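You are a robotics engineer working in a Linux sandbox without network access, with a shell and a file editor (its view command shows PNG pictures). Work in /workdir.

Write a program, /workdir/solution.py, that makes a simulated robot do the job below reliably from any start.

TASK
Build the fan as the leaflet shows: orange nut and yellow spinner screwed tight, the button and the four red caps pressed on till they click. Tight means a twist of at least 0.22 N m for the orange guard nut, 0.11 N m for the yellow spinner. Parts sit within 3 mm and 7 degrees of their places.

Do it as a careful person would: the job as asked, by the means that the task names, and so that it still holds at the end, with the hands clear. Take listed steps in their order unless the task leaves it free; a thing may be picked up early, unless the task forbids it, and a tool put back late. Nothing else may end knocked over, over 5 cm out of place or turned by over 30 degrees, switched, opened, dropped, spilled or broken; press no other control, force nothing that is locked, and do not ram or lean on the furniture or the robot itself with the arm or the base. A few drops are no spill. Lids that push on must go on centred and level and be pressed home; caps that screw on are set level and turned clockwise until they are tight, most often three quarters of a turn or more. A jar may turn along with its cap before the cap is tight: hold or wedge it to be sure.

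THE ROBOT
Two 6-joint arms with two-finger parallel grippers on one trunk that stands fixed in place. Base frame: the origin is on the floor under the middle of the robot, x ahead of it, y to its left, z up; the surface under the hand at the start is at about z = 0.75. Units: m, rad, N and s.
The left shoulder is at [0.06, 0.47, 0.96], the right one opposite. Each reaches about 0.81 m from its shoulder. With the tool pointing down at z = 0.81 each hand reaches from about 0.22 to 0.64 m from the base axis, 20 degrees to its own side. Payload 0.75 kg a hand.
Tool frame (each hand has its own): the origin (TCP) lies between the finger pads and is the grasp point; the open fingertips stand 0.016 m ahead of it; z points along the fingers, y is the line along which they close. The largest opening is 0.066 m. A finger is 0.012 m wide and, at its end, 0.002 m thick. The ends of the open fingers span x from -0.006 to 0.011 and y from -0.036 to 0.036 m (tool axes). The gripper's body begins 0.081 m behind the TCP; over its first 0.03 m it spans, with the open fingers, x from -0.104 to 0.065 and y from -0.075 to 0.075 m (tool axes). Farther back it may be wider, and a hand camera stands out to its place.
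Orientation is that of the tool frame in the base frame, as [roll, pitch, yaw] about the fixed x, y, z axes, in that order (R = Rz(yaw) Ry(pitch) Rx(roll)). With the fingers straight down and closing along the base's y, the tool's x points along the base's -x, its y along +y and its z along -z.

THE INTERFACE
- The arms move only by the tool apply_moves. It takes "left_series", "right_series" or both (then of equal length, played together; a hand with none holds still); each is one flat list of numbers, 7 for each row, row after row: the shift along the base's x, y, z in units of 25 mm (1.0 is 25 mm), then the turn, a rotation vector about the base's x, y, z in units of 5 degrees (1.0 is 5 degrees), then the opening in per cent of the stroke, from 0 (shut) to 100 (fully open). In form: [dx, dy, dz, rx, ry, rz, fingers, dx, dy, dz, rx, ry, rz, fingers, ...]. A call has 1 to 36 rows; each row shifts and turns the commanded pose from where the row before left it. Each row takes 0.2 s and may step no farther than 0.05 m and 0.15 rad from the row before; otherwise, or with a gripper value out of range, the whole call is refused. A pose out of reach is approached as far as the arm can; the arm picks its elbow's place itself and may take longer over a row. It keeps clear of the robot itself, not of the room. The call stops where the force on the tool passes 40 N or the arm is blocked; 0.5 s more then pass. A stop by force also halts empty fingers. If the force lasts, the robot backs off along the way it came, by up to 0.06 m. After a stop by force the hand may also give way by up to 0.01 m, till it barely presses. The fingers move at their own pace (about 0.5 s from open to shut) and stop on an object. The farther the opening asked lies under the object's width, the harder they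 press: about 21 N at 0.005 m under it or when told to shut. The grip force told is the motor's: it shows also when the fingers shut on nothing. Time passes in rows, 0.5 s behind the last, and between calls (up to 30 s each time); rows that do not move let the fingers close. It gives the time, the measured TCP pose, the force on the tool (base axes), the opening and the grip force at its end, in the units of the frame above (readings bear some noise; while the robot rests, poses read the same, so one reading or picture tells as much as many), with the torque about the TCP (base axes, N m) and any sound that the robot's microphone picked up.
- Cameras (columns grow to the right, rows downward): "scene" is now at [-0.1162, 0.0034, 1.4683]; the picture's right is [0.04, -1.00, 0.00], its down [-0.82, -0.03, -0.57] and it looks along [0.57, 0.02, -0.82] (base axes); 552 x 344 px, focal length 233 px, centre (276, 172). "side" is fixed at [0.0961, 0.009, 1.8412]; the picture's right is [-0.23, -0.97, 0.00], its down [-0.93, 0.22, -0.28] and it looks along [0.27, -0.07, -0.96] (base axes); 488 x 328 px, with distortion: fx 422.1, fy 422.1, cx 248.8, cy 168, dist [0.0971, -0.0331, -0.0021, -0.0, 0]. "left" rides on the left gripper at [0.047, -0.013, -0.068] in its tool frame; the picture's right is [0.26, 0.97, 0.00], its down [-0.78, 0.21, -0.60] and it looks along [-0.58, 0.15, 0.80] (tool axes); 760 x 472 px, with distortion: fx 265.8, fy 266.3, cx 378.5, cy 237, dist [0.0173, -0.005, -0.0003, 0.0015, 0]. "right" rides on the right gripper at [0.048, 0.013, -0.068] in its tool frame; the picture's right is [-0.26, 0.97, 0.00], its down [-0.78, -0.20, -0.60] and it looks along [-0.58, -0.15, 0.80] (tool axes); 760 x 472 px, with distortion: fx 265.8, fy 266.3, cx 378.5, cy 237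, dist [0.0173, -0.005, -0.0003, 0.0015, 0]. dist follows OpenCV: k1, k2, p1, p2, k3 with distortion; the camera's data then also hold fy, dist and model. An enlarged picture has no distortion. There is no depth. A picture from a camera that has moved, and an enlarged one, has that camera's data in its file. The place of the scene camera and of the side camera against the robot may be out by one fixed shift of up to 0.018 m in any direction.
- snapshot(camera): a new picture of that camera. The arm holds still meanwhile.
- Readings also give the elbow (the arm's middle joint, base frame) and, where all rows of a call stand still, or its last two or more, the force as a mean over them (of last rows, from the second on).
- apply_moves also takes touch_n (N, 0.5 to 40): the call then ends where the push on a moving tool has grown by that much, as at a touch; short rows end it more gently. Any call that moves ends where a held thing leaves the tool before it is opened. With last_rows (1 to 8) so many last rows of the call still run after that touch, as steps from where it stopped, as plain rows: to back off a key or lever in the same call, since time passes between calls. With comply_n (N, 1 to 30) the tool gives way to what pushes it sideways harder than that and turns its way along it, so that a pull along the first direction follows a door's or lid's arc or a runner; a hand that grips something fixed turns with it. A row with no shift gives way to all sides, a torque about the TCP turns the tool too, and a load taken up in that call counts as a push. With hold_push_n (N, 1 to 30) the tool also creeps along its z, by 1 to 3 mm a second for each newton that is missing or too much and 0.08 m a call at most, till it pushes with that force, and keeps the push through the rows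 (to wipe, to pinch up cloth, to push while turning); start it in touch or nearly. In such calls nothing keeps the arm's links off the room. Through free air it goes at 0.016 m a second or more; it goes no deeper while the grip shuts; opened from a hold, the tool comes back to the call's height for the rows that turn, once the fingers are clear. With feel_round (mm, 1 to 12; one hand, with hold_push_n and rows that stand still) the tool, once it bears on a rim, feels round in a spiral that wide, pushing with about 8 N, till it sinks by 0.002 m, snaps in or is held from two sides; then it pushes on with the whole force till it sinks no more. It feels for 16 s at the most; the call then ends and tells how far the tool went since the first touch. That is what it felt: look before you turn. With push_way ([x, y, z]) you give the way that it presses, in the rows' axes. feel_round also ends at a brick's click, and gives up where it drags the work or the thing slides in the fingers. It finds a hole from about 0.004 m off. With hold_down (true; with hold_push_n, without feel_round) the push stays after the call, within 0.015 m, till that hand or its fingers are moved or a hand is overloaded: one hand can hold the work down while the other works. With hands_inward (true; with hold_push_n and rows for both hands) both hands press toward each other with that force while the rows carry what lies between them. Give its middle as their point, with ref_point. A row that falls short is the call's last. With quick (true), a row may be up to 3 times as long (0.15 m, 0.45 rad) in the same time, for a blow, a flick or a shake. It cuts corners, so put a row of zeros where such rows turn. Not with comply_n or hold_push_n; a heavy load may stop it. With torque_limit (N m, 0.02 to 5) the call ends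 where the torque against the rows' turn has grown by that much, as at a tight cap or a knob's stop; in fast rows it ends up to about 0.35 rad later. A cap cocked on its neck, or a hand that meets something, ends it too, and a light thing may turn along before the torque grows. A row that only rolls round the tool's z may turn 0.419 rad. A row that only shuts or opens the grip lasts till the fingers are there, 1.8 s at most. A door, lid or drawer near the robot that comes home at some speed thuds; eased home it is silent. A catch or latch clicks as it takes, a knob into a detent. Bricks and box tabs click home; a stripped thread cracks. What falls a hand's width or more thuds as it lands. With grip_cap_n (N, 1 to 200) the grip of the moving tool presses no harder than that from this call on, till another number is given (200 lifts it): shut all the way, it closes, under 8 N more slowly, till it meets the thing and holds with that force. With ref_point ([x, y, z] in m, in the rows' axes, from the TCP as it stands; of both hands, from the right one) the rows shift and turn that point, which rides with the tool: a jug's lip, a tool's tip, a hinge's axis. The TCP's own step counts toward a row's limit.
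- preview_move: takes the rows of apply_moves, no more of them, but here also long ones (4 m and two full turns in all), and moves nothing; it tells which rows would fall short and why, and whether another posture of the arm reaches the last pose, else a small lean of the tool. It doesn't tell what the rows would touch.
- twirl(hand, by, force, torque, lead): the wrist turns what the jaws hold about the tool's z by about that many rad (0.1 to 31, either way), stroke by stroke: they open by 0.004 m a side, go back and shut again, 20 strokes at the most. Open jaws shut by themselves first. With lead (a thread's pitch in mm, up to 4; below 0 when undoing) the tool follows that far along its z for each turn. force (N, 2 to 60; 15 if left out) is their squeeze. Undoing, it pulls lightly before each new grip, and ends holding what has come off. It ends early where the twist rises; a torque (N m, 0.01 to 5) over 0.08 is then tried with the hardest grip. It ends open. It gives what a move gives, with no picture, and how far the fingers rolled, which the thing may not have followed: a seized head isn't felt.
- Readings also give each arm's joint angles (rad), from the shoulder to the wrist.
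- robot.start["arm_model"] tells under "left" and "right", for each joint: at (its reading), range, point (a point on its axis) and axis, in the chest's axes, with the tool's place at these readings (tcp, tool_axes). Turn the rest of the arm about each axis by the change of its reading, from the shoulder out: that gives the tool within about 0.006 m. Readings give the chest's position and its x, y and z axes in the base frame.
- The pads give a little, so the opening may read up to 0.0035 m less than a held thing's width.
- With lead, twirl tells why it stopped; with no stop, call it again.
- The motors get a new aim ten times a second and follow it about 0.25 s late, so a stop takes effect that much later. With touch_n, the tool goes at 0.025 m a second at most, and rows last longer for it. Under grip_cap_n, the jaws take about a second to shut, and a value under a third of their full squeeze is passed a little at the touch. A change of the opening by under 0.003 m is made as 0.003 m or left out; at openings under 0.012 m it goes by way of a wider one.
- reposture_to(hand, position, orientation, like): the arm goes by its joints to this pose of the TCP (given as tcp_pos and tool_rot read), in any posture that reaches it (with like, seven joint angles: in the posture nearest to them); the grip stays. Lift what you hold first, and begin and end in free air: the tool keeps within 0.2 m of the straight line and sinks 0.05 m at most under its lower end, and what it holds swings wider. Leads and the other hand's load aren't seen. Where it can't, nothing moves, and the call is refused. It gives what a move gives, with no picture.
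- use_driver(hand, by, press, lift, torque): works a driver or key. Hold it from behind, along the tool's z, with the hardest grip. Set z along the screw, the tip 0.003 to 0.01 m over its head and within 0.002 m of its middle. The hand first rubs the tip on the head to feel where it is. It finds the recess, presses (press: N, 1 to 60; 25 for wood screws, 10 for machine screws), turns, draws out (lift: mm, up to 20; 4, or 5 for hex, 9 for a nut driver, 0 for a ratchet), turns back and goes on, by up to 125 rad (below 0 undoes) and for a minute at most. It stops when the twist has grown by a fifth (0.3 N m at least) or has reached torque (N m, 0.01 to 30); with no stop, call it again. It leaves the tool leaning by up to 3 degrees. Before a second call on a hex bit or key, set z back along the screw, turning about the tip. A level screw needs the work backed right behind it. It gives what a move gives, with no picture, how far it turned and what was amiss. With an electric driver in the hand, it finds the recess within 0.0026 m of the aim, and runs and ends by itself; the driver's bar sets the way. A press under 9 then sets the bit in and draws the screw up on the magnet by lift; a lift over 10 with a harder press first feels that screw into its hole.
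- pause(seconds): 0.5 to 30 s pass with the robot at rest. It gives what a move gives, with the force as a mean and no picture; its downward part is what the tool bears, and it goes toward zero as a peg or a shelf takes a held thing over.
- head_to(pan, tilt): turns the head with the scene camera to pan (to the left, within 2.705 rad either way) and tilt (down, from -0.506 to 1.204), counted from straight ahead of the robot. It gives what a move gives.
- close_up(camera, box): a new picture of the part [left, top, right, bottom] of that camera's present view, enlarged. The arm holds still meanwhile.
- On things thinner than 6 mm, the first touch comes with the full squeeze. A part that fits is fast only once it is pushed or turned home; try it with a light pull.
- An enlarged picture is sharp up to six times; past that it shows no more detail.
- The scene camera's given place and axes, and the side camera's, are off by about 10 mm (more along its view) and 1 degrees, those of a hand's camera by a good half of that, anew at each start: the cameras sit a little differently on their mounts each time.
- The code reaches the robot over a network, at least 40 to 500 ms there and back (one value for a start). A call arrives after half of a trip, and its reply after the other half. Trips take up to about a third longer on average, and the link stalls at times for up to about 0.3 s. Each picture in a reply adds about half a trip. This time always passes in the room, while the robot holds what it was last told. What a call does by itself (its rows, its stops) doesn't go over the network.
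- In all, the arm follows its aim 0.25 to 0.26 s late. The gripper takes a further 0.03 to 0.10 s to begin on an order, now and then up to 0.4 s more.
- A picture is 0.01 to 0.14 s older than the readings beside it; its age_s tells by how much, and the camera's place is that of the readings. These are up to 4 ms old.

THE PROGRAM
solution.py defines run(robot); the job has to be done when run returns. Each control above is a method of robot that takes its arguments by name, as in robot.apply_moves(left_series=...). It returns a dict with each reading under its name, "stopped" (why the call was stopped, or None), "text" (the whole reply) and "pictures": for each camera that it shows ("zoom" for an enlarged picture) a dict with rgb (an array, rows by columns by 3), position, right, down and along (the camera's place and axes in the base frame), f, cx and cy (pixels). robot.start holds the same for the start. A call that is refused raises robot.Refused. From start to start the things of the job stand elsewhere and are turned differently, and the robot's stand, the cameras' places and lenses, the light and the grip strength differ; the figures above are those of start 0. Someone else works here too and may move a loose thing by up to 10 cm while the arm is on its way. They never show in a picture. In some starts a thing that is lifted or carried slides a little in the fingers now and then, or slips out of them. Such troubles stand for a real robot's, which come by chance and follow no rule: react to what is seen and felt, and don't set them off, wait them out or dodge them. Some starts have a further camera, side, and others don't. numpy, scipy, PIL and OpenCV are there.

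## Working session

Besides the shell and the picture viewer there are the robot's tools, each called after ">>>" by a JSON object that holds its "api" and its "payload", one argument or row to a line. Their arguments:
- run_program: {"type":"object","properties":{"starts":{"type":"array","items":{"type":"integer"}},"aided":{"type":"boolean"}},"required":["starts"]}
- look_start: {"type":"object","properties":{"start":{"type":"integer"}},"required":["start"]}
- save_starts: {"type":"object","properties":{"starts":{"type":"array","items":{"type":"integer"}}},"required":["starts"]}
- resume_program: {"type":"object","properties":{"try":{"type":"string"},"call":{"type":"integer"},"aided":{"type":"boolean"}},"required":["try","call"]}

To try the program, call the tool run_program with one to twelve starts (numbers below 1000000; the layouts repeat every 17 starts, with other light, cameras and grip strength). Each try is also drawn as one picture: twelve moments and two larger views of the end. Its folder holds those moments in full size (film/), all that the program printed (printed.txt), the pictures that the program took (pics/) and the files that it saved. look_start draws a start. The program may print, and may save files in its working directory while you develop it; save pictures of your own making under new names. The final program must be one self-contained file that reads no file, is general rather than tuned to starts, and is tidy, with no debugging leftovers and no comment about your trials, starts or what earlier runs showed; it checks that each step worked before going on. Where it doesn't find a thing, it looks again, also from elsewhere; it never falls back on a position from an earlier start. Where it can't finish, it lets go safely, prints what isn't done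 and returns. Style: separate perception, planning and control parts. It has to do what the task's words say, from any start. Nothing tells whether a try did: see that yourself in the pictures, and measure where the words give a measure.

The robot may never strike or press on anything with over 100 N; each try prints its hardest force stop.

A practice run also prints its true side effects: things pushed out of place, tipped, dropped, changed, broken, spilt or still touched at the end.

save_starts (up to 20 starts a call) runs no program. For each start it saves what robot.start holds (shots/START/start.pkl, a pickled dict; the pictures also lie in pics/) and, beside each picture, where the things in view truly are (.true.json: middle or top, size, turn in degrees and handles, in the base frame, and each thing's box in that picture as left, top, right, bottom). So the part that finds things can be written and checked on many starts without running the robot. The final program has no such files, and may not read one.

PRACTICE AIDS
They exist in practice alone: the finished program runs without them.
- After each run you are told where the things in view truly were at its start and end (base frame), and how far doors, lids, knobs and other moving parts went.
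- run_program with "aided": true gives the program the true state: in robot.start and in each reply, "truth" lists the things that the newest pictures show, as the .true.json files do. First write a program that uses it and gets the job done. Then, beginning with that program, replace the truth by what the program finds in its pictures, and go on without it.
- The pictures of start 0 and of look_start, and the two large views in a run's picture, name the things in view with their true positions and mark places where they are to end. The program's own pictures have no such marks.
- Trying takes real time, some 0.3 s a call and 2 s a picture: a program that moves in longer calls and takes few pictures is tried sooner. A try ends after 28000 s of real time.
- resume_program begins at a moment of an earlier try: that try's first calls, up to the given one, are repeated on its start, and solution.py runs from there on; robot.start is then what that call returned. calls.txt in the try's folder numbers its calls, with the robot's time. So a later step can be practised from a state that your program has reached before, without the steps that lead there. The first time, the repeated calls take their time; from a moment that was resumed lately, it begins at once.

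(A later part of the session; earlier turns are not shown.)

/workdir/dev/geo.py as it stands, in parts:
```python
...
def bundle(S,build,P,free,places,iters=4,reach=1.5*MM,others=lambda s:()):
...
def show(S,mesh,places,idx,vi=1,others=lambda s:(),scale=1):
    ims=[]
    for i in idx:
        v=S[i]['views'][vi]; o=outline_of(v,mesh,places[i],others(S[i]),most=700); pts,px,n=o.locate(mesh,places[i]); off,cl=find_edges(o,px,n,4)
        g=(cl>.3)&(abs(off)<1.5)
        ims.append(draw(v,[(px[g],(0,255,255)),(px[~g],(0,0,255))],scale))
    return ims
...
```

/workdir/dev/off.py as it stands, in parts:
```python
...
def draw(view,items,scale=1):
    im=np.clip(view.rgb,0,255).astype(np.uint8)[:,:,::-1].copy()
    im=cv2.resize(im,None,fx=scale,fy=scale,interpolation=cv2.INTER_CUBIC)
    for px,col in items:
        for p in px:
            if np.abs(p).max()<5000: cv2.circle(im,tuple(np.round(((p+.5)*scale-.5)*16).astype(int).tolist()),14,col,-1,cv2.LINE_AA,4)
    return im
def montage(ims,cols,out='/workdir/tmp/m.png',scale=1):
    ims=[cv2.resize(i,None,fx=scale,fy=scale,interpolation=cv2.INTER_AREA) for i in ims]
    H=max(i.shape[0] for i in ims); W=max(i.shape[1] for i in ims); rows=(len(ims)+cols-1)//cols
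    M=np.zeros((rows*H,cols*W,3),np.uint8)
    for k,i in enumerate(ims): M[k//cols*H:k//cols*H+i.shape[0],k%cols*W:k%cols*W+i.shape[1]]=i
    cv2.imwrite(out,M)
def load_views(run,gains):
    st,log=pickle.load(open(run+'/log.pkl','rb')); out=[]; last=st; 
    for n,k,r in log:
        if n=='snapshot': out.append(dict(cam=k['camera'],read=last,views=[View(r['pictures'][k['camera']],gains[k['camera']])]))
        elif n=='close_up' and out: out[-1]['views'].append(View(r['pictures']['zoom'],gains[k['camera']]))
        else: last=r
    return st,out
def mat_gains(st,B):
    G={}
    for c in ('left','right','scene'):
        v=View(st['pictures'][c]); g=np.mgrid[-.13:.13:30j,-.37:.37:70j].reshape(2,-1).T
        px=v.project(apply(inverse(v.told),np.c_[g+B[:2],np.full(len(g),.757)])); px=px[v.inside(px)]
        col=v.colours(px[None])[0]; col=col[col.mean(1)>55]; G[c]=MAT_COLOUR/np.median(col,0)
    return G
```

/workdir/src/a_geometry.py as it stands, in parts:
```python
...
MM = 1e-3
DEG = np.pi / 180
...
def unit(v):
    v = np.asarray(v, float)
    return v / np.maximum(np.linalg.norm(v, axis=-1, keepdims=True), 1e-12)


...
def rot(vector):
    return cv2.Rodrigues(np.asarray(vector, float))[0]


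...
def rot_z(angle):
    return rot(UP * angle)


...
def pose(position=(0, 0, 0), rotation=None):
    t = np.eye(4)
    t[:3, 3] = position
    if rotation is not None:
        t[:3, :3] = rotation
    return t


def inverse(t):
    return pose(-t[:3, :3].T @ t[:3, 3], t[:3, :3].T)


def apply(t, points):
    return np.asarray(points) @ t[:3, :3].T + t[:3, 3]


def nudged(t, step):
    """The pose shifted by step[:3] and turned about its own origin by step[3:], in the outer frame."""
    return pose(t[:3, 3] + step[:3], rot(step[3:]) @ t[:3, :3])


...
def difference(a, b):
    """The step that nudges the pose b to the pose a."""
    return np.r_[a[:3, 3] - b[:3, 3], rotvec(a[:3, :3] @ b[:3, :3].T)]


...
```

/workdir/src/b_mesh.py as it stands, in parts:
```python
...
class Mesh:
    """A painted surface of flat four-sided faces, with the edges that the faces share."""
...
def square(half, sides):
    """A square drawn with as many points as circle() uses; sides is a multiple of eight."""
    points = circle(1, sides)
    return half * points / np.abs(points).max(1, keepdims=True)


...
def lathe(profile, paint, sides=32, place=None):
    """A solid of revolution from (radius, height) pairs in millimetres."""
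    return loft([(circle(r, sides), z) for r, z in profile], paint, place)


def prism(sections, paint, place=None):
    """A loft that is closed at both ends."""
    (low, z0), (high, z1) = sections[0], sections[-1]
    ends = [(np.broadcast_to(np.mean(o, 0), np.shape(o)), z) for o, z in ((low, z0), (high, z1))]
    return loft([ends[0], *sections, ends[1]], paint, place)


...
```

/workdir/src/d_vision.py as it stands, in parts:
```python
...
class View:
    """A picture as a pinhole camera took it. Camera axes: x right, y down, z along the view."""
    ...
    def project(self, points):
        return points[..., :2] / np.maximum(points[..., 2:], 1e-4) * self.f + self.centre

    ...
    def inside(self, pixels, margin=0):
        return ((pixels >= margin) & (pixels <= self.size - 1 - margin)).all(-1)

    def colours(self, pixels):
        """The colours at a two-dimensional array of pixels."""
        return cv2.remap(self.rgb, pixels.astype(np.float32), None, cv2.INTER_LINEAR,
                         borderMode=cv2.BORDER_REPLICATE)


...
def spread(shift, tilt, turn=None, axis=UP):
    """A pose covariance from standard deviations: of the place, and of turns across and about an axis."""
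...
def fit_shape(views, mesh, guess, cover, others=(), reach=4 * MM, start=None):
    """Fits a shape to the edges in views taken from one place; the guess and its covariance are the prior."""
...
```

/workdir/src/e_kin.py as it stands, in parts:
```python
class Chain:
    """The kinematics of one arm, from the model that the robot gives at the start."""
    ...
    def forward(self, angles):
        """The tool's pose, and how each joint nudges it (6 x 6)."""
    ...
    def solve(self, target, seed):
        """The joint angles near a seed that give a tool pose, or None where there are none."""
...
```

View /workdir/start0/pics/000_scene.png

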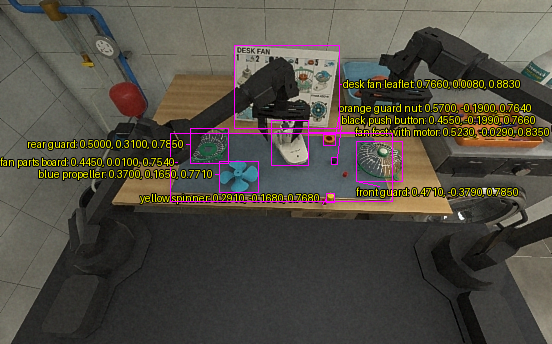

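```bash
cd /workdir && cat dev/e6.py dev/e8.py dev/geo2.py dev/kin1.py dev/mont.py; ls runs/008_start16 runs/008_start16/pics | head -30; ls shots/0 shots/0/pics; cat shots/0/pics/*scene*.true.json | head -c 5000
```

```text
def run(robot):
    b=Bot(robot)
    T={}
    for t in robot.start['truth']: T.setdefault(t['name'],[]).append(t)
    def c(n,i=0): return np.array(T[n][i]['centre'])
    b.cmd={h:b.pose(h) for h in ('left','right')}
    def go(h,p,R):
        p0,R0=b.cmd[h]
        r=b.move(h,b.rows(h,np.array(p)-p0,Rot.from_matrix(R@R0.T).as_rotvec())+[[0]*6+[100]]*2)
        b.cmd[h]=(np.array(p),R); r['cmd']=dict(b.cmd)
        print(h,np.round(p,3),np.round((b.pose(h)[0]-p)*1000,1),np.round(np.degrees(Rot.from_matrix(b.pose(h)[1]@R.T).as_rotvec()),1))
    go('left',[0.3,0.33,1.05],DOWN)
    go('right',[0.3,-0.35,1.05],DOWN)
    b.call('snapshot',camera='scene')
    def view(h,P,yaw,pitch,dist,size):
        R=Rz(yaw)@Ry(-pitch)@DOWN
        d=R@np.array([-0.42,0,0.91]); cam=P-d*dist
        p=cam-R@np.array([0.047,0,-0.068])
        go(h,p,R)
        pic=b.call('snapshot',camera=h)['pictures'][h]
        if size: b.call('close_up',camera=h,box=box_at(pic,P,size))
    G=c('rear guard')
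    for yaw,pitch,dist in ((0,0,.22),(0,-.3,.22),(0,0.5,.22),(-.6,0.7,.22),(-.8,0,.2),(-1.5,0,.22),(-1.5,0.4,.22),(-2.2,-0.2,.22),(-1,0,.3),(0.7,0,.22),(1.4,-0.2,.22),(0.3,0.2,.18)):
        view('left',G,yaw,pitch,dist,0.2)
    G=c('blue propeller')
    for yaw,pitch,dist in ((0,0,.2),(0,-.3,.2),(-.8,0.5,.18),(-1.5,0,.2)):
        view('left',G,yaw,pitch,dist,0.14)
    go('left',[0.3,0.33,1.05],Rz(-.5)@DOWN)
    G=c('front guard')
    for yaw,pitch,dist in ((0,0,.22),(0,-.3,.22),(0,0.7,.22),(.6,0.5,.22),(.8,0,.2),(1.5,0,.22),(2.2,-0.2,.22),(1,0,.3),(-0.7,0,.22),(-1.4,-0.2,.22),(-2.0,-0.2,.22),(-0.3,0.2,.18)):
        view('right',G,yaw,pitch,dist,0.2)
    go('right',[0.35,-0.25,1.05],Rz(.5)@DOWN)
    G=c('fan foot with motor')
    for yaw,pitch,dist in ((0.7,0,.25),(0.1,0.1,.25),(0.2,0.6,.25),(1.4,0.6,.25),(1.5,0.1,.25),(1.0,0.8,.22)):
        view('right',G,yaw,pitch,dist,0.2)
        pic=b.log[-2][2]['pictures']['right']
        b.call('close_up',camera='right',box=box_at(pic,G+[0.04,0,0.045],0.09))
    go('right',[0.3,-0.35,1.05],DOWN)
    for yaw,pitch,dist in ((-0.7,0,.25),(-0.2,0.6,.25),(-1.4,0.6,.25),(-1.5,0.1,.25)):
        view('left',G,yaw,pitch,dist,0.2)
        pic=b.log[-2][2]['pictures']['left']
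        b.call('close_up',camera='left',box=box_at(pic,G+[0.04,0,0.045],0.09))
    b.save()
import pickle
np.set_printoptions(precision=2, suppress=True, linewidth=200)
def readpose(r,h): return pose(r[h+'_tcp_pos'],Rotation.from_euler('xyz',r[h+'_tool_rot']).as_matrix())
DOWN = np.array([[-1.,0,0],[0,1,0],[0,0,-1]])
def run(robot):
    log=[]
    class A:
        def __init__(s,h):
            s.h=h; s.ch=Chain(robot.start,h); s.T=readpose(robot.start,h); s.r=robot.start; s.op=100
            s.c=s.q()
        def q(s): return s.ch.solve(readpose(s.r,s.h),np.array(s.r[s.h+'_joint angles'])[s.ch.MOVING])
        def play(s,cs,**k):
            rows=[]
            for c in cs:
                T=s.ch.forward(c)[0]; d=difference(T,s.T); s.T=T; s.c=c
                rows+=list(d[:3]/.025)+list(d[3:]/DEG/5)+[s.op]
            s.r=robot.apply_moves(**{s.h+'_series':[float(x) for x in rows]},**k); log.append(('apply_moves',dict(c=s.c,h=s.h),s.r))
        def go(s,T,n=20):
            c=s.ch.solve(T,s.c); s.play([s.c+(c-s.c)*k/n for k in range(1,n+1)]+[c]*2)
    L,R=A('left'),A('right')
    L.go(pose([0.3,0.33,1.05],DOWN)); R.go(pose([0.42,-0.15,0.95],DOWN))
    c0=R.c.copy()
    def rep(tag,c=None): 
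        d=difference(readpose(R.r,'right'),R.ch.forward(c0 if c is None else c)[0])
        print(tag,(R.c-R.q())*1000,d[:3]*1000,d[3:]/DEG,R.r['right_ft_force'],R.r['right_torque'])
    d=np.array([.005,.0135,.005,.0035,.003,.005])
    for k,(per,g) in enumerate(((1,2),(1,2),(2,2),(2,2),(2,1.5),(2,1.5),(3,1.5),(3,1.5))):
        R.play([c0+2*d*np.random.default_rng(k).choice([-1,1],6)]*2)
        n=34
        R.play([c0+d*g*(1-i/n)*(-1)**(i//per) for i in range(n)]+[c0]); rep(f'D{per} {g}')
    for j in (4,1):
        for k in range(1,13):
            c=c0.copy(); c[j]+=k*0.003; R.play([c]); rep(f'S{j} {k}')
        R.play([c0]*2)
    T0=R.ch.forward(c0)[0]
    for k in range(4):
        R.go(shifted(T0,[0,0,.03]),5); R.go(shifted(T0,[0,0,.01]),5); rep('mid'); R.go(T0,5); rep('end')
    if robot.start['time_s']==0 and abs(robot.start['left_tcp_pos'][1]-0.0411)<1e-3:
      for a,o in ((R,L),(L,R)):
        sg=1 if a is L else -1
        o.go(pose([0.3,-sg*0.33,1.05],DOWN))
        a.go(pose([0.45,sg*0.2,0.98],rot([0,-0.8,0])@DOWN))
        for op in (100,60,25,0):
            a.op=op; a.play([a.c]*5)
            log.append(('snapshot',dict(camera=a.h),robot.snapshot(camera=a.h)))
            log.append(('close_up',dict(camera=a.h),robot.close_up(camera=a.h,box=[220,130,540,330])))
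        a.op=100
    pickle.dump((robot.start,log),open('log.pkl','wb'))
exec(open('/workdir/dev/geo.py').read())
st,S=load_views('runs/008_start16',mat_gains(pickle.load(open('runs/008_start16/log.pkl','rb'))[0],[.445,.01]))
out={}
for name,build,P,SS,W,free in (
 ('rear',rear,dict(ri=82,ro=88,z0=37,z1=44,sq=16,hub=37,t=3,pr=100,lr=9,l0=40,l1=44,p=3,pz=55),S[1:13],pose([.5,.31,.757]),'ri z0 z1 sq hub t pr lr l0 l1 p pz'),
 ('front',front,dict(ri=82,ro=88,z1=5,k0=42,k=18,k1=53,k2=16,k3=55,w=12,w1=56,pr=100,ei=3.5,eo=9,e1=3,bw=6),S[17:29],pose([.539,-.327,.757],rot_z(-7*DEG)),'ri z1 k0 k k1 k2 k3 w pr ei eo e1 bw')):
    mesh=build(P); places=[]
    for s in SS:
        g=inverse(s['views'][0].told)@W; t=time.time()
        f=fit_shape(s['views'][:1],mesh,g,spread(.02,.1),reach=20*MM)
        f=fit_shape(s['views'],mesh,g,spread(.02,.1),reach=4*MM,start=f.place)
        places.append(f.place); C=W@inverse(f.place); d=difference(s['views'][0].told,C)
        print(name,round(f.share,2),f.count,d[:3]*1000,d[3:]/DEG,round(time.time()-t,2))
    P=bundle(SS,build,P,free.split(),places,iters=6)
    out[name]=(P,places,show(SS,build(P),places,[0,3,6]))
montage(out['rear'][2]+out['front'][2],3,scale=0.85)
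pickle.dump({k:v[:2] for k,v in out.items()},open('tmp/geo2.pkl','wb'))
exec(open('/workdir/dev/geo.py').read())
st,S=load_views('runs/008_start16',mat_gains(pickle.load(open('runs/008_start16/log.pkl','rb'))[0],[.445,.01]))
G=pickle.load(open('tmp/geo2.pkl','rb'))
def readpose(r,h): return pose(r[h+'_tcp_pos'],Rotation.from_euler('xyz',r[h+'_tool_rot']).as_matrix())
for name,h,SS,W in (('rear','left',S[1:13],pose([.5,.31,.760])),('front','right',S[17:29],pose([.539,-.327,.757],rot_z(-7*DEG)))):
    ch=Chain(st,h); Q=[]; M0=inverse(readpose(st,h))@View(st['pictures'][h]).told
    print(M0)
    for s in SS:
        q=np.array(s['read'][h+'_joint angles'])[ch.MOVING]; T=readpose(s['read'],h)
        d=difference(ch.forward(q)[0],T); d2=difference(T@M0,s['views'][0].told)
        q2=ch.solve(s['views'][0].told@inverse(M0),q); Q.append(q2)
        print(q,d[:3]*1000,d[3:]/DEG,d2[:3]*1000)
    C=[inverse(p) for p in G[name][1]]
    def res(x,full=False):
        M=nudged(M0,x[6:12]); Wx=nudged(W,x[12:18]); r=[]
        for q,c in zip(Q,C):
            d=difference(Wx@c,ch.forward(q+x[:6])[0]@M); r.append(np.r_[d[:3]*1000,d[3:]/DEG*3])
        if full: return np.array(r)
        return np.r_[np.ravel(r),x[:6]/(3*DEG),x[6:9]/.005,x[9:12]/(.6*DEG),x[12:15]/.0004,x[15:]/(.2*DEG)]
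    x=least_squares(res,np.zeros(18)).x
    print('offsets',x[:6]/DEG,'mount',x[6:9]*1000,x[9:12]/DEG); print(res(x,1)*[1,1,1,1/3,1/3,1/3])
    M=nudged(M0,x[6:12]); Wx=nudged(W,x[12:18])
    for q,c in zip(Q,C): print((ch.solve(Wx@c@inverse(M),q)-q)/DEG, q)
import sys,cv2,numpy as np,os
# usage: mont.py out cols scale rot files...
out,cols,scale,rot=sys.argv[1],int(sys.argv[2]),float(sys.argv[3]),int(sys.argv[4])
ims=[]
for f in sys.argv[5:]:
    im=cv2.imread(f)
    if rot: im=im[::-1,::-1].copy()
    im=cv2.resize(im,None,fx=scale,fy=scale,interpolation=cv2.INTER_CUBIC if scale>1 else cv2.INTER_AREA)
    cv2.putText(im,os.path.basename(f)[:-4],(5,15),0,0.5,(0,255,255),1)
    ims.append(im)
H=max(i.shape[0] for i in ims); W=max(i.shape[1] for i in ims)
rows=(len(ims)+cols-1)//cols
M=np.zeros((rows*H,cols*W,3),np.uint8)
for k,i in enumerate(ims): M[k//cols*H:k//cols*H+i.shape[0],k%cols*W:k%cols*W+i.shape[1]]=i
cv2.imwrite(out,M)
runs/008_start16:
calls.txt
film
film.png
log.pkl
pics
printed.txt
solution.py

runs/008_start16/pics:
000_left.json
000_left.png
000_right.json
000_right.png
000_scene.json
000_scene.png
000_side.json
000_side.png
004_scene.json
004_scene.png
006_left.json
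006_left.png
007_zoom.json
007_zoom.png
010_left.json
010_left.png
011_zoom.json
011_zoom.png
013_left.json
013_left.png
shots/0:
pics
start.pkl

shots/0/pics:
000_left.json
000_left.png
000_left.true.json
000_right.json
000_right.png
000_right.true.json
000_scene.json
000_scene.png
000_scene.true.json
000_side.json
000_side.png
000_side.true.json
{"time_s": 0.0, "things": [{"name": "fan foot with motor", "centre": [0.523, -0.029, 0.835], "size": [0.127, 0.191, 0.156], "yaw": -69.0, "tilt": 0, "foot_top_z": [0.757, 0.913], "box": [271, 120, 308, 165]}, {"name": "rear guard", "centre": [0.5, 0.31, 0.785], "size": [0.176, 0.176, 0.055], "yaw": -90.0, "tilt": 0, "foot_top_z": [0.757, 0.812], "box": [190, 128, 228, 163]}, {"name": "blue propeller", "centre": [0.37, 0.165, 0.771], "size": [0.142, 0.142, 0.028], "yaw": -90.0, "tilt": 0, "foot_top_z": [0.757, 0.785], "box": [219, 161, 258, 192]}, {"name": "front guard", "centre": [0.471, -0.379, 0.785], "size": [0.176, 0.176, 0.056], "yaw": -17.0, "tilt": 0, "foot_top_z": [0.757, 0.813], "box": [356, 141, 402, 181]}, {"name": "black push button", "centre": [0.455, -0.199, 0.766], "size": [0.022, 0.022, 0.017], "yaw": 150.0, "tilt": 0, "foot_top_z": [0.757, 0.774], "box": [331, 157, 337, 164]}, {"name": "orange guard nut", "centre": [0.57, -0.19, 0.764], "size": [0.048, 0.048, 0.014], "yaw": 85.0, "tilt": 0, "foot_top_z": [0.757, 0.771], "box": [323, 134, 335, 145]}, {"name": "yellow spinner", "centre": [0.291, -0.168, 0.768], "size": [0.027, 0.027, 0.021], "yaw": 87.0, "tilt": 0, "foot_top_z": [0.757, 0.778], "box": [326, 193, 334, 202]}, {"name": "red guard cap", "centre": [0.275, -0.148, 0.758], "size": [0.016, 0.016, 0.018], "yaw": 86.0, "tilt": 90, "foot_top_z": [0.747, 0.769]}, {"name": "red guard cap", "centre": [0.311, -0.371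, 0.766], "size": [0.016, 0.016, 0.018], "yaw": 111.0, "tilt": 0, "foot_top_z": [0.757, 0.775]}, {"name": "red guard cap", "centre": [0.39, -0.234, 0.766], "size": [0.016, 0.016, 0.018], "yaw": 35.0, "tilt": 0, "foot_top_z": [0.757, 0.775]}, {"name": "red guard cap", "centre": [0.314, -0.29, 0.766], "size": [0.016, 0.016, 0.018], "yaw": 68.0, "tilt": 0, "foot_top_z": [0.757, 0.775]}, {"name": "fan parts board", "centre": [0.445, 0.01, 0.754], "size": [0.8, 0.31, 0.008], "yaw": -90.0, "tilt": 0, "foot_top_z": [0.75, 0.757], "box": [170, 133, 392, 201]}, {"name": "desk fan leaflet", "centre": [0.766, 0.008, 0.883], "size": [0.42, 0.193, 0.265], "yaw": -95.0, "tilt": 0, "foot_top_z": [0.75, 1.015], "box": [234, 45, 339, 128]}]}
```

```bash
cd /workdir && cat > dev/v1.py <<'E'
exec(open('/workdir/dev/geo.py').read())
st,S=load_views('runs/008_start16',mat_gains(pickle.load(open('runs/008_start16/log.pkl','rb'))[0],[.445,.01]))
ims=[]
for i in (29,30,31,32,35,36):
    ims.append(draw(S[i]['views'][1],[])[::-1,::-1].copy())
montage(ims,2,scale=1.0)
for t in st['truth']: print(t)
E
python dev/v1.py
```

```text
{'name': 'fan foot with motor', 'centre': [0.456, 0.011, 0.835], 'size': [0.127, 0.191, 0.156], 'yaw': -90.0, 'tilt': 0, 'foot_top_z': [0.757, 0.913]}
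{'name': 'rear guard', 'centre': [0.5, 0.31, 0.785], 'size': [0.176, 0.176, 0.055], 'yaw': -90.0, 'tilt': 0, 'foot_top_z': [0.757, 0.812]}
{'name': 'blue propeller', 'centre': [0.37, 0.165, 0.771], 'size': [0.142, 0.142, 0.028], 'yaw': -90.0, 'tilt': 0, 'foot_top_z': [0.757, 0.785]}
{'name': 'front guard', 'centre': [0.539, -0.327, 0.785], 'size': [0.176, 0.176, 0.056], 'yaw': -7.0, 'tilt': 0, 'foot_top_z': [0.757, 0.813]}
{'name': 'black push button', 'centre': [0.328, -0.014, 0.766], 'size': [0.022, 0.022, 0.017], 'yaw': 74.0, 'tilt': 0, 'foot_top_z': [0.757, 0.774]}
{'name': 'orange guard nut', 'centre': [0.607, -0.137, 0.763], 'size': [0.048, 0.048, 0.014], 'yaw': 80.0, 'tilt': 15, 'foot_top_z': [0.749, 0.777]}
{'name': 'yellow spinner', 'centre': [0.35, -0.153, 0.768], 'size': [0.027, 0.027, 0.021], 'yaw': 159.0, 'tilt': 0, 'foot_top_z': [0.757, 0.778]}
{'name': 'red guard cap', 'centre': [0.313, 0.028, 0.766], 'size': [0.016, 0.016, 0.018], 'yaw': 91.0, 'tilt': 0, 'foot_top_z': [0.757, 0.775]}
{'name': 'red guard cap', 'centre': [0.387, -0.426, 0.759], 'size': [0.016, 0.016, 0.018], 'yaw': 113.0, 'tilt': 0, 'foot_top_z': [0.75, 0.768]}
{'name': 'red guard cap', 'centre': [0.376, -0.272, 0.766], 'size': [0.016, 0.016, 0.018], 'yaw': -94.0, 'tilt': 0, 'foot_top_z': [0.757, 0.775]}
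{'name': 'red guard cap', 'centre': [0.306, -0.22, 0.766], 'size': [0.016, 0.016, 0.018], 'yaw': -36.0, 'tilt': 0, 'foot_top_z': [0.757, 0.775]}
{'name': 'fan parts board', 'centre': [0.445, 0.01, 0.754], 'size': [0.8, 0.31, 0.008], 'yaw': -90.0, 'tilt': 0, 'foot_top_z': [0.75, 0.757]}
{'name': 'desk fan leaflet', 'centre': [0.753, -0.025, 0.883], 'size': [0.42, 0.193, 0.265], 'yaw': -90.0, 'tilt': 0, 'foot_top_z': [0.75, 1.015]}
```

View /workdir/tmp/m.png

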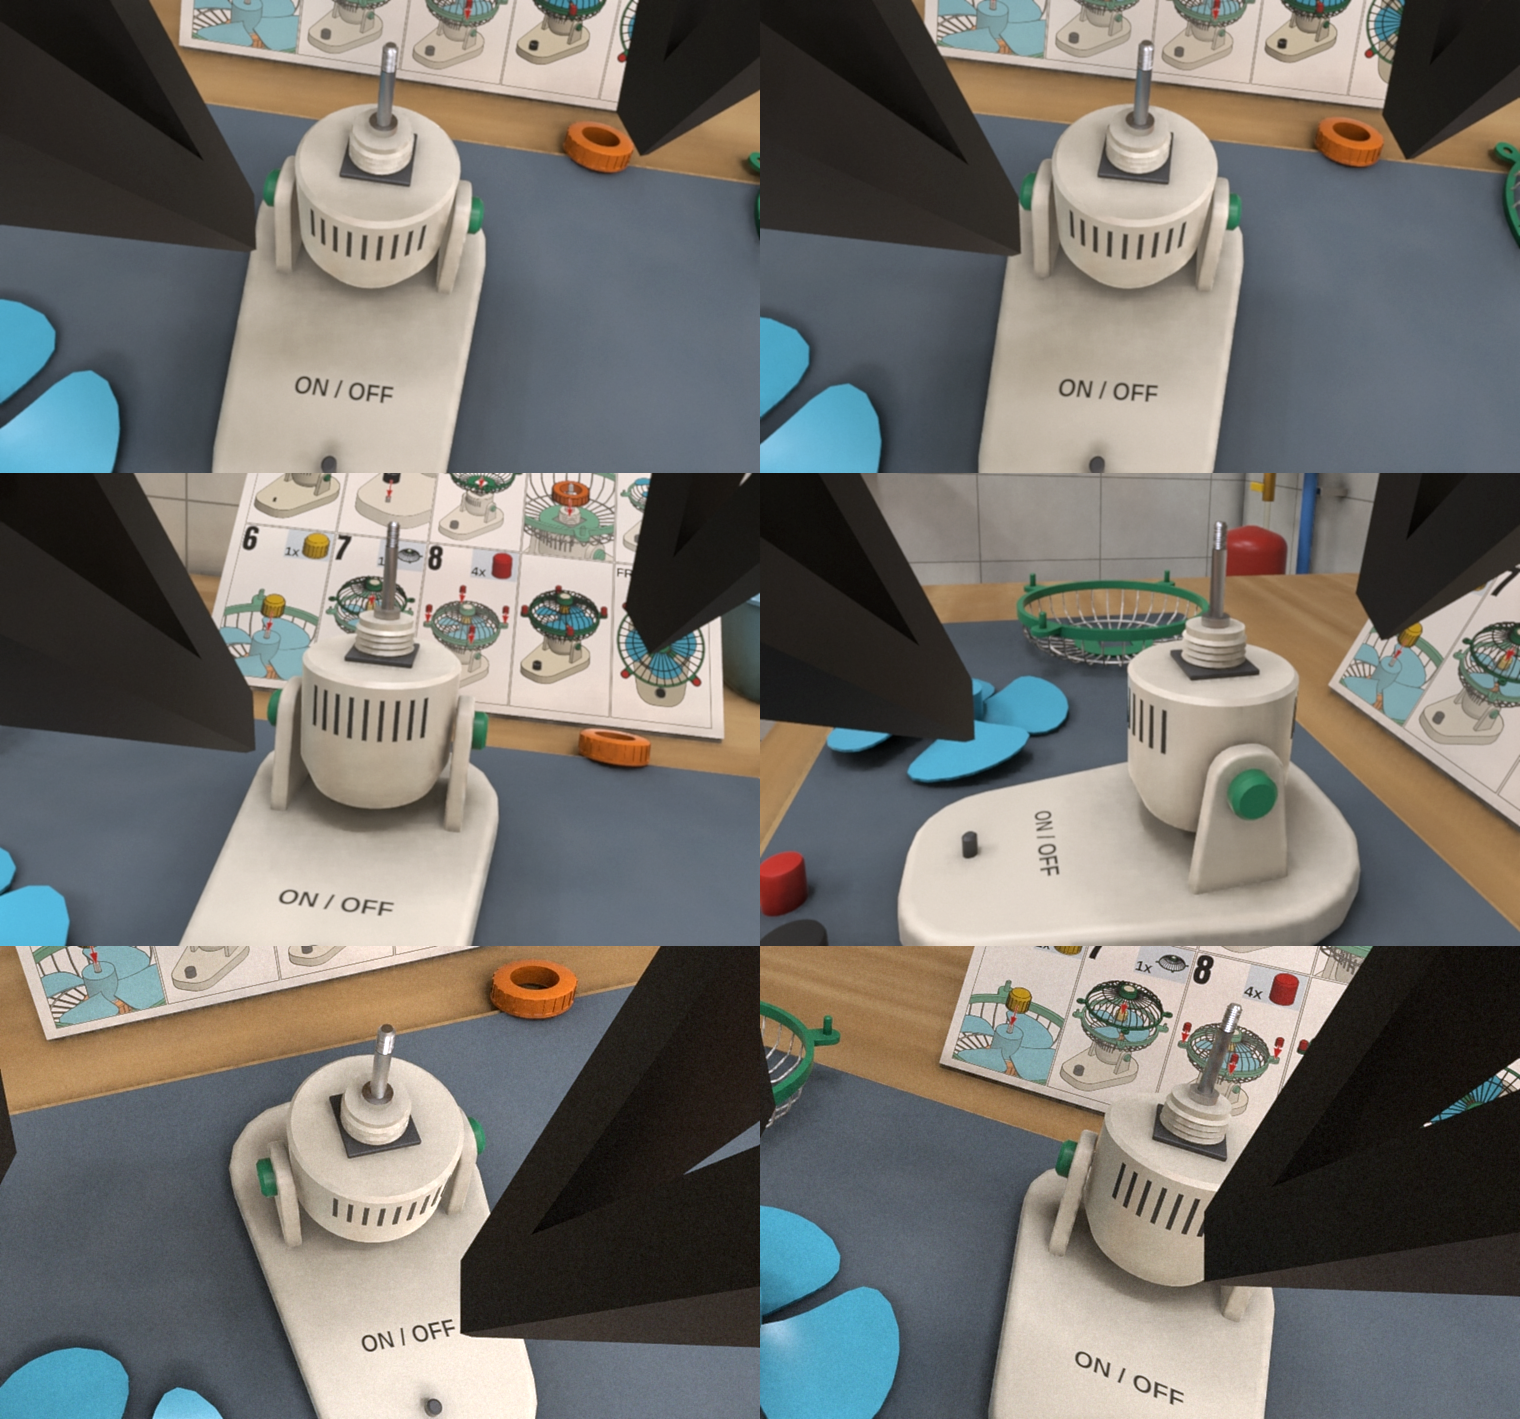

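```bash
cd /workdir && cat > dev/cal16.py <<'E'
exec(open('/workdir/dev/geo.py').read())
def readpose(r,h): return pose(r[h+'_tcp_pos'],Rotation.from_euler('xyz',r[h+'_tool_rot']).as_matrix())
CAL={'left':(np.array([-0.69,0.06,-0.11,1.6,0.33,1.18])*DEG,np.r_[np.array([-8.0,6.1,0.9])*MM,np.array([0.47,-0.46,-0.09])*DEG]),
     'right':(np.array([0.11,0.42,-0.59,-0.44,0.93,0.70])*DEG,np.r_[np.array([0.8,-0.9,1.4])*MM,np.array([-0.21,-0.06,0.04])*DEG])}
def campose(st,s,CAL=CAL):
    h=s['cam']; ch=Chain(st,h); M0=inverse(readpose(st,h))@View(st['pictures'][h]).told
    q=ch.solve(s['views'][0].told@inverse(M0),np.array(s['read'][h+'_joint angles'])[ch.MOVING])
    return ch.forward(q+CAL[h][0])[0]@nudged(M0,CAL[h][1])
def rectify(v,C,O,ex,ey,w,h,res=4):
    g=np.mgrid[0:int(h*res),0:int(w*res)]
    P=O+((g[1]/res-w/2)[...,None]*np.array(ex)+(h/2-g[0]/res)[...,None]*np.array(ey))*MM
    px=v.project(apply(inverse(C),P.reshape(-1,3))).reshape(*P.shape[:2],2)
    im=np.clip(v.colours(px),0,255).astype(np.uint8)[:,:,::-1].copy(); im[~v.inside(px)]=0
    for k in range(-int(w/20),int(w/20)+1):
        x=int((w/2+k*10)*res); im[:,max(0,min(x,im.shape[1]-1))]=im[:,max(0,min(x,im.shape[1]-1))]*0.7+(np.array([0,0,76]) if k%5==0 else 0)
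    for k in range(-int(h/20),int(h/20)+1):
        y=int((h/2+k*10)*res); y=max(0,min(y,im.shape[0]-1)); im[y]=im[y]*0.7+(np.array([0,0,76]) if k%5==0 else 0)
    return im
E
cat > dev/v2.py <<'E'
exec(open('/workdir/dev/cal16.py').read())
st,S=load_views('runs/008_start16',mat_gains(pickle.load(open('runs/008_start16/log.pkl','rb'))[0],[.445,.01]))
ims=[]
for i,vi in ((29,0),(35,0),(33,0),(32,1)):
    ims.append(rectify(S[i]['views'][vi],campose(st,S[i]),np.array([.456,.011,.757+.016]),[1,0,0],[0,1,0],210,150,3.5))
for i,vi in ((32,1),(37,1)):
    ims.append(rectify(S[i]['views'][vi],campose(st,S[i]),np.array([.496,.011,.757+.08]),[1,0,0],[0,0,1],210,170,3.5))
montage(ims,2)
E
python dev/v2.py
```

```text
(no output)
```

View /workdir/tmp/m.png

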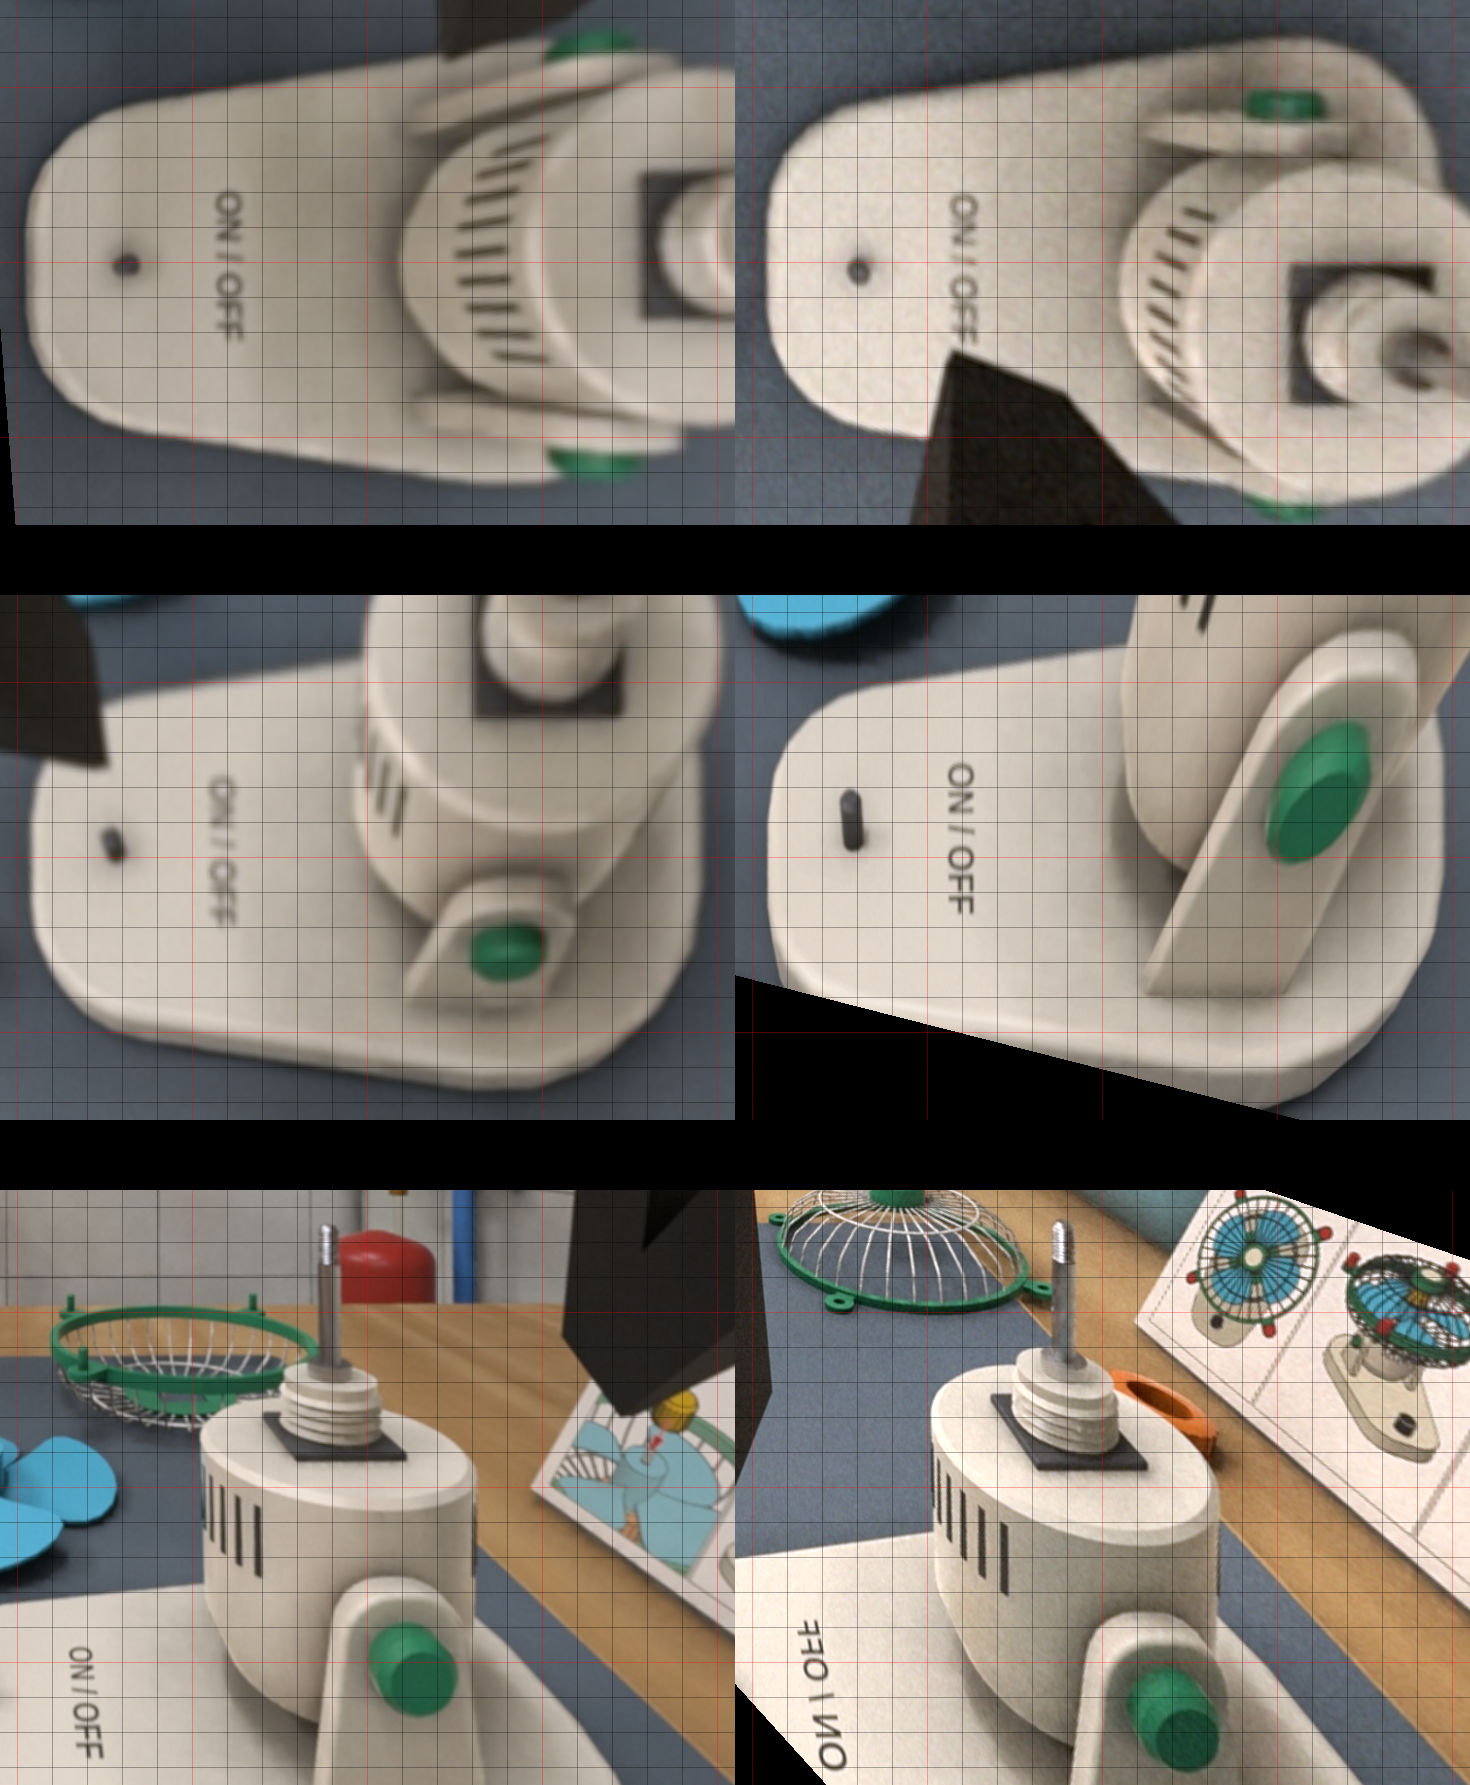

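```bash
cd /workdir && cat > dev/geo3.py <<'E'
exec(open('/workdir/dev/cal16.py').read())
st,S=load_views('runs/008_start16',mat_gains(pickle.load(open('runs/008_start16/log.pkl','rb'))[0],[.445,.01]))
SS=S[29:39]
HALF=np.array([(125.5,0),(125,18),(119,31),(109,41),(96,46),(40,54.5),(-8,63),(-22,62),(-38,55),(-53,42),(-62,24),(-65,0)],float)
def plate(P,inset=0):
    h=HALF.copy(); full=np.vstack([h,h[-2:0:-1]*[1,-1]]); t=unit(np.roll(full,-1,0)-np.roll(full,1,0)); n=np.c_[t[:,1],-t[:,0]]
    d=np.array([P[f'n{i}'] for i in range(len(h))]); d=np.r_[d,d[-2:0:-1]]
    return full+n*(d-inset)[:,None]
def foot(P):
    L=[prism([(plate(P),0),(plate(P),P['h0']),(plate(P,P['ch']),P['h1'])],CREAM),
       lathe([(0,26),(P['m0'],26),(P['m'],P['mz0']),(P['m'],P['mz1']),(P['m']-P['mc'],P['mz2']),(0,P['mz2'])],CREAM,32),
       prism([(square(P['k'],8)[1::2],P['mz2']),(square(P['k'],8)[1::2],P['kz'])],DARK),
       lathe([(P['b'],P['kz']),(P['b'],P['bz0']),(P['b1'],P['bz']),(P['c'],P['bz']),(P['c'],P['cz']),(P['s'],P['cz']),(P['s'],P['sz']-1),(P['s']-1,P['sz']),(0,P['sz'])],[CREAM]*3+[STEEL]*5,24),
       lathe([(P['p'],P['h1']),(P['p'],P['pz']-.6),(P['p']-.6,P['pz']),(0,P['pz'])],DARK,16,pose([P['px']*MM,0,0]))]
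    a=np.linspace(0,np.pi,9)
    for s in (1,-1):
        T=pose([0,0,P['az']*MM],rot_z(0 if s<0 else np.pi)@rot([np.pi/2,0,0]))
        o=np.vstack([P['ar']*np.c_[np.cos(a),np.sin(a)],[[-P['aw'],P['h1']-P['az']],[P['aw'],P['h1']-P['az']]]])
        L.append(prism([(o,P['a0']),(o,P['a1'])],CREAM,T))
        L.append(lathe([(P['g'],P['a1']),(P['g'],P['g1']-1.5),(P['g']-1.5,P['g1']),(0,P['g1'])],GREEN,24,T))
    return Mesh(*L)
P=dict(h0=13,h1=16,ch=3,m0=28,m=36,mz0=38,mz1=95,mc=2,mz2=98,k=15,kz=101,b=13,bz0=113,b1=11,bz=116,c=6,cz=119,s=3,sz=156,p=3,pz=26,px=100,az=66,ar=15,aw=20,a0=38,a1=44,g=10,g1=51,**{f'n{i}':0 for i in range(len(HALF))})
W=pose([.486,.011,.757],rot_z(np.pi))
mesh=foot(P); places=[]
for s in SS:
    g=inverse(campose(st,s))@W
    f=fit_shape(s['views'],mesh,g,spread(.002,.005),reach=3*MM); places.append(f.place); print(f.share,f.count,difference(campose(st,s)@f.place,W)*[1e3,1e3,1e3,57,57,57])
places=[inverse(campose(st,s))@W for s in SS]
free=[k for k in P if k not in ('sz','m0','mz0')]
P=bundle(SS,foot,P,free,places,iters=3,reach=3*MM)
P=bundle(SS,foot,P,free,places,iters=5)
for s,p in zip(SS,places): print(difference(campose(st,s)@p,W)*[1e3,1e3,1e3,57,57,57])
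print(plate(P)[:12].round(1).tolist())
montage(show(SS,foot(P),places,[0,3],1)+show(SS,foot(P),places,[3,8],2)+show(SS,foot(P),places,[4,6],0),2)
pickle.dump((P,places),open('tmp/geo3.pkl','wb'))
E
python dev/geo3.py
```

```text
0.3966189856957087 305 [-1.144 -0.438 -4.607  0.304 -0.005 -0.494]
0.4425363276089828 335 [-2.407 -0.161 -3.332  0.4    0.055 -0.07 ]
0.22253521126760564 158 [-0.229  0.002  0.775  0.359  0.106 -0.015]
0.1782178217821782 126 [-1.069  1.949 -0.796  0.071  0.346 -0.035]
0.4055232558139535 279 [-2.224  0.735 -3.687  0.752  0.526 -0.362]
0.215962441314554 138 [ 0.203  0.612 -3.273 -0.296 -0.115 -0.094]
0.3587140439932318 212 [ 0.468 -0.728 -4.099  0.222  0.008 -0.047]
0.21378340365682139 152 [-1.62  -1.897  1.044 -0.409  0.104  0.289]
0.225 144 [-0.793 -0.517 -3.405  0.261  0.048  0.029]
0.32882882882882886 219 [-1.12  -0.487 -1.757  0.057  0.111  0.013]
med 0.7184711529075525 h0=11.56(0.13) h1=13.98(0.09) ch=1.31(0.07) m=35.87(0.05) mz1=86.16(0.14) mc=2.24(0.03) mz2=88.47(0.14) k=14.77(0.02) kz=90.47(0.15) b=12.93(0.04) bz0=105.34(0.17) b1=7.09(0.11) bz=109.97(0.17) c=5.92(0.02) cz=110.01(0.18) s=2.96(0.02) p=2.85(0.02) pz=23.57(0.14) px=99.31(0.15) az=56.42(0.11) ar=15.59(0.04) aw=19.38(0.14) a0=38.00(1.00) a1=43.40(0.07) g=8.44(0.02) g1=50.61(0.08) n0=-1.38(0.19) n1=-1.31(0.19) n2=-0.25(0.18) n3=0.16(0.15) n4=0.19(0.10) n5=0.43(0.09) n6=-0.66(0.10) n7=-1.30(0.12) n8=0.13(0.12) n9=0.38(0.12) n10=1.45(0.13) n11=1.45(0.13)
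med 0.5705214816852973 h0=11.69(0.11) h1=14.11(0.08) ch=1.41(0.06) m=35.32(0.05) mz1=84.90(0.13) mc=2.02(0.02) mz2=86.94(0.13) k=14.50(0.02) kz=89.20(0.14) b=13.25(0.02) bz0=103.60(0.16) b1=5.85(0.01) bz=108.37(0.16) c=5.88(0.02) cz=108.64(0.17) s=2.91(0.02) p=2.80(0.02) pz=23.65(0.12) px=97.85(0.14) az=55.63(0.10) ar=15.35(0.03) aw=18.85(0.13) a0=36.11(0.11) a1=42.73(0.06) g=8.33(0.02) g1=49.83(0.07) n0=-3.32(0.18) n1=-3.27(0.18) n2=-2.10(0.17) n3=-1.44(0.14) n4=-0.84(0.09) n5=-0.54(0.08) n6=-1.61(0.09) n7=-2.39(0.11) n8=-1.24(0.11) n9=-0.78(0.11) n10=0.17(0.12) n11=0.32(0.12)
[-4.579 -1.425 10.401 -0.33  -0.312  0.139]
[-4.65  -1.504 10.509 -0.361 -0.314  0.185]
[-5.874 -1.993  9.002 -0.525 -0.613  0.189]
[-2.644 -5.656  8.946 -0.212 -0.19   0.191]
[-2.245 -3.971 10.342 -0.3   -0.139  0.119]
[-3.92  -4.465  8.677 -0.318 -0.321  0.014]
[-3.378  0.543 12.294  0.111  0.167 -0.112]
[-6.569 -0.019 10.989  0.401  0.259 -0.071]
[-3.047  3.54  10.573  0.094 -0.027  0.085]
[-2.548  1.822 12.484  0.128  0.136  0.024]
[[122.2, 0.0], [121.8, 17.3], [117.3, 29.8], [108.2, 39.8], [95.8, 45.2], [39.9, 54.0], [-8.2, 61.4], [-21.4, 59.7], [-37.3, 54.0], [-52.4, 41.5], [-62.2, 24.0], [-65.3, 0.0]]
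```

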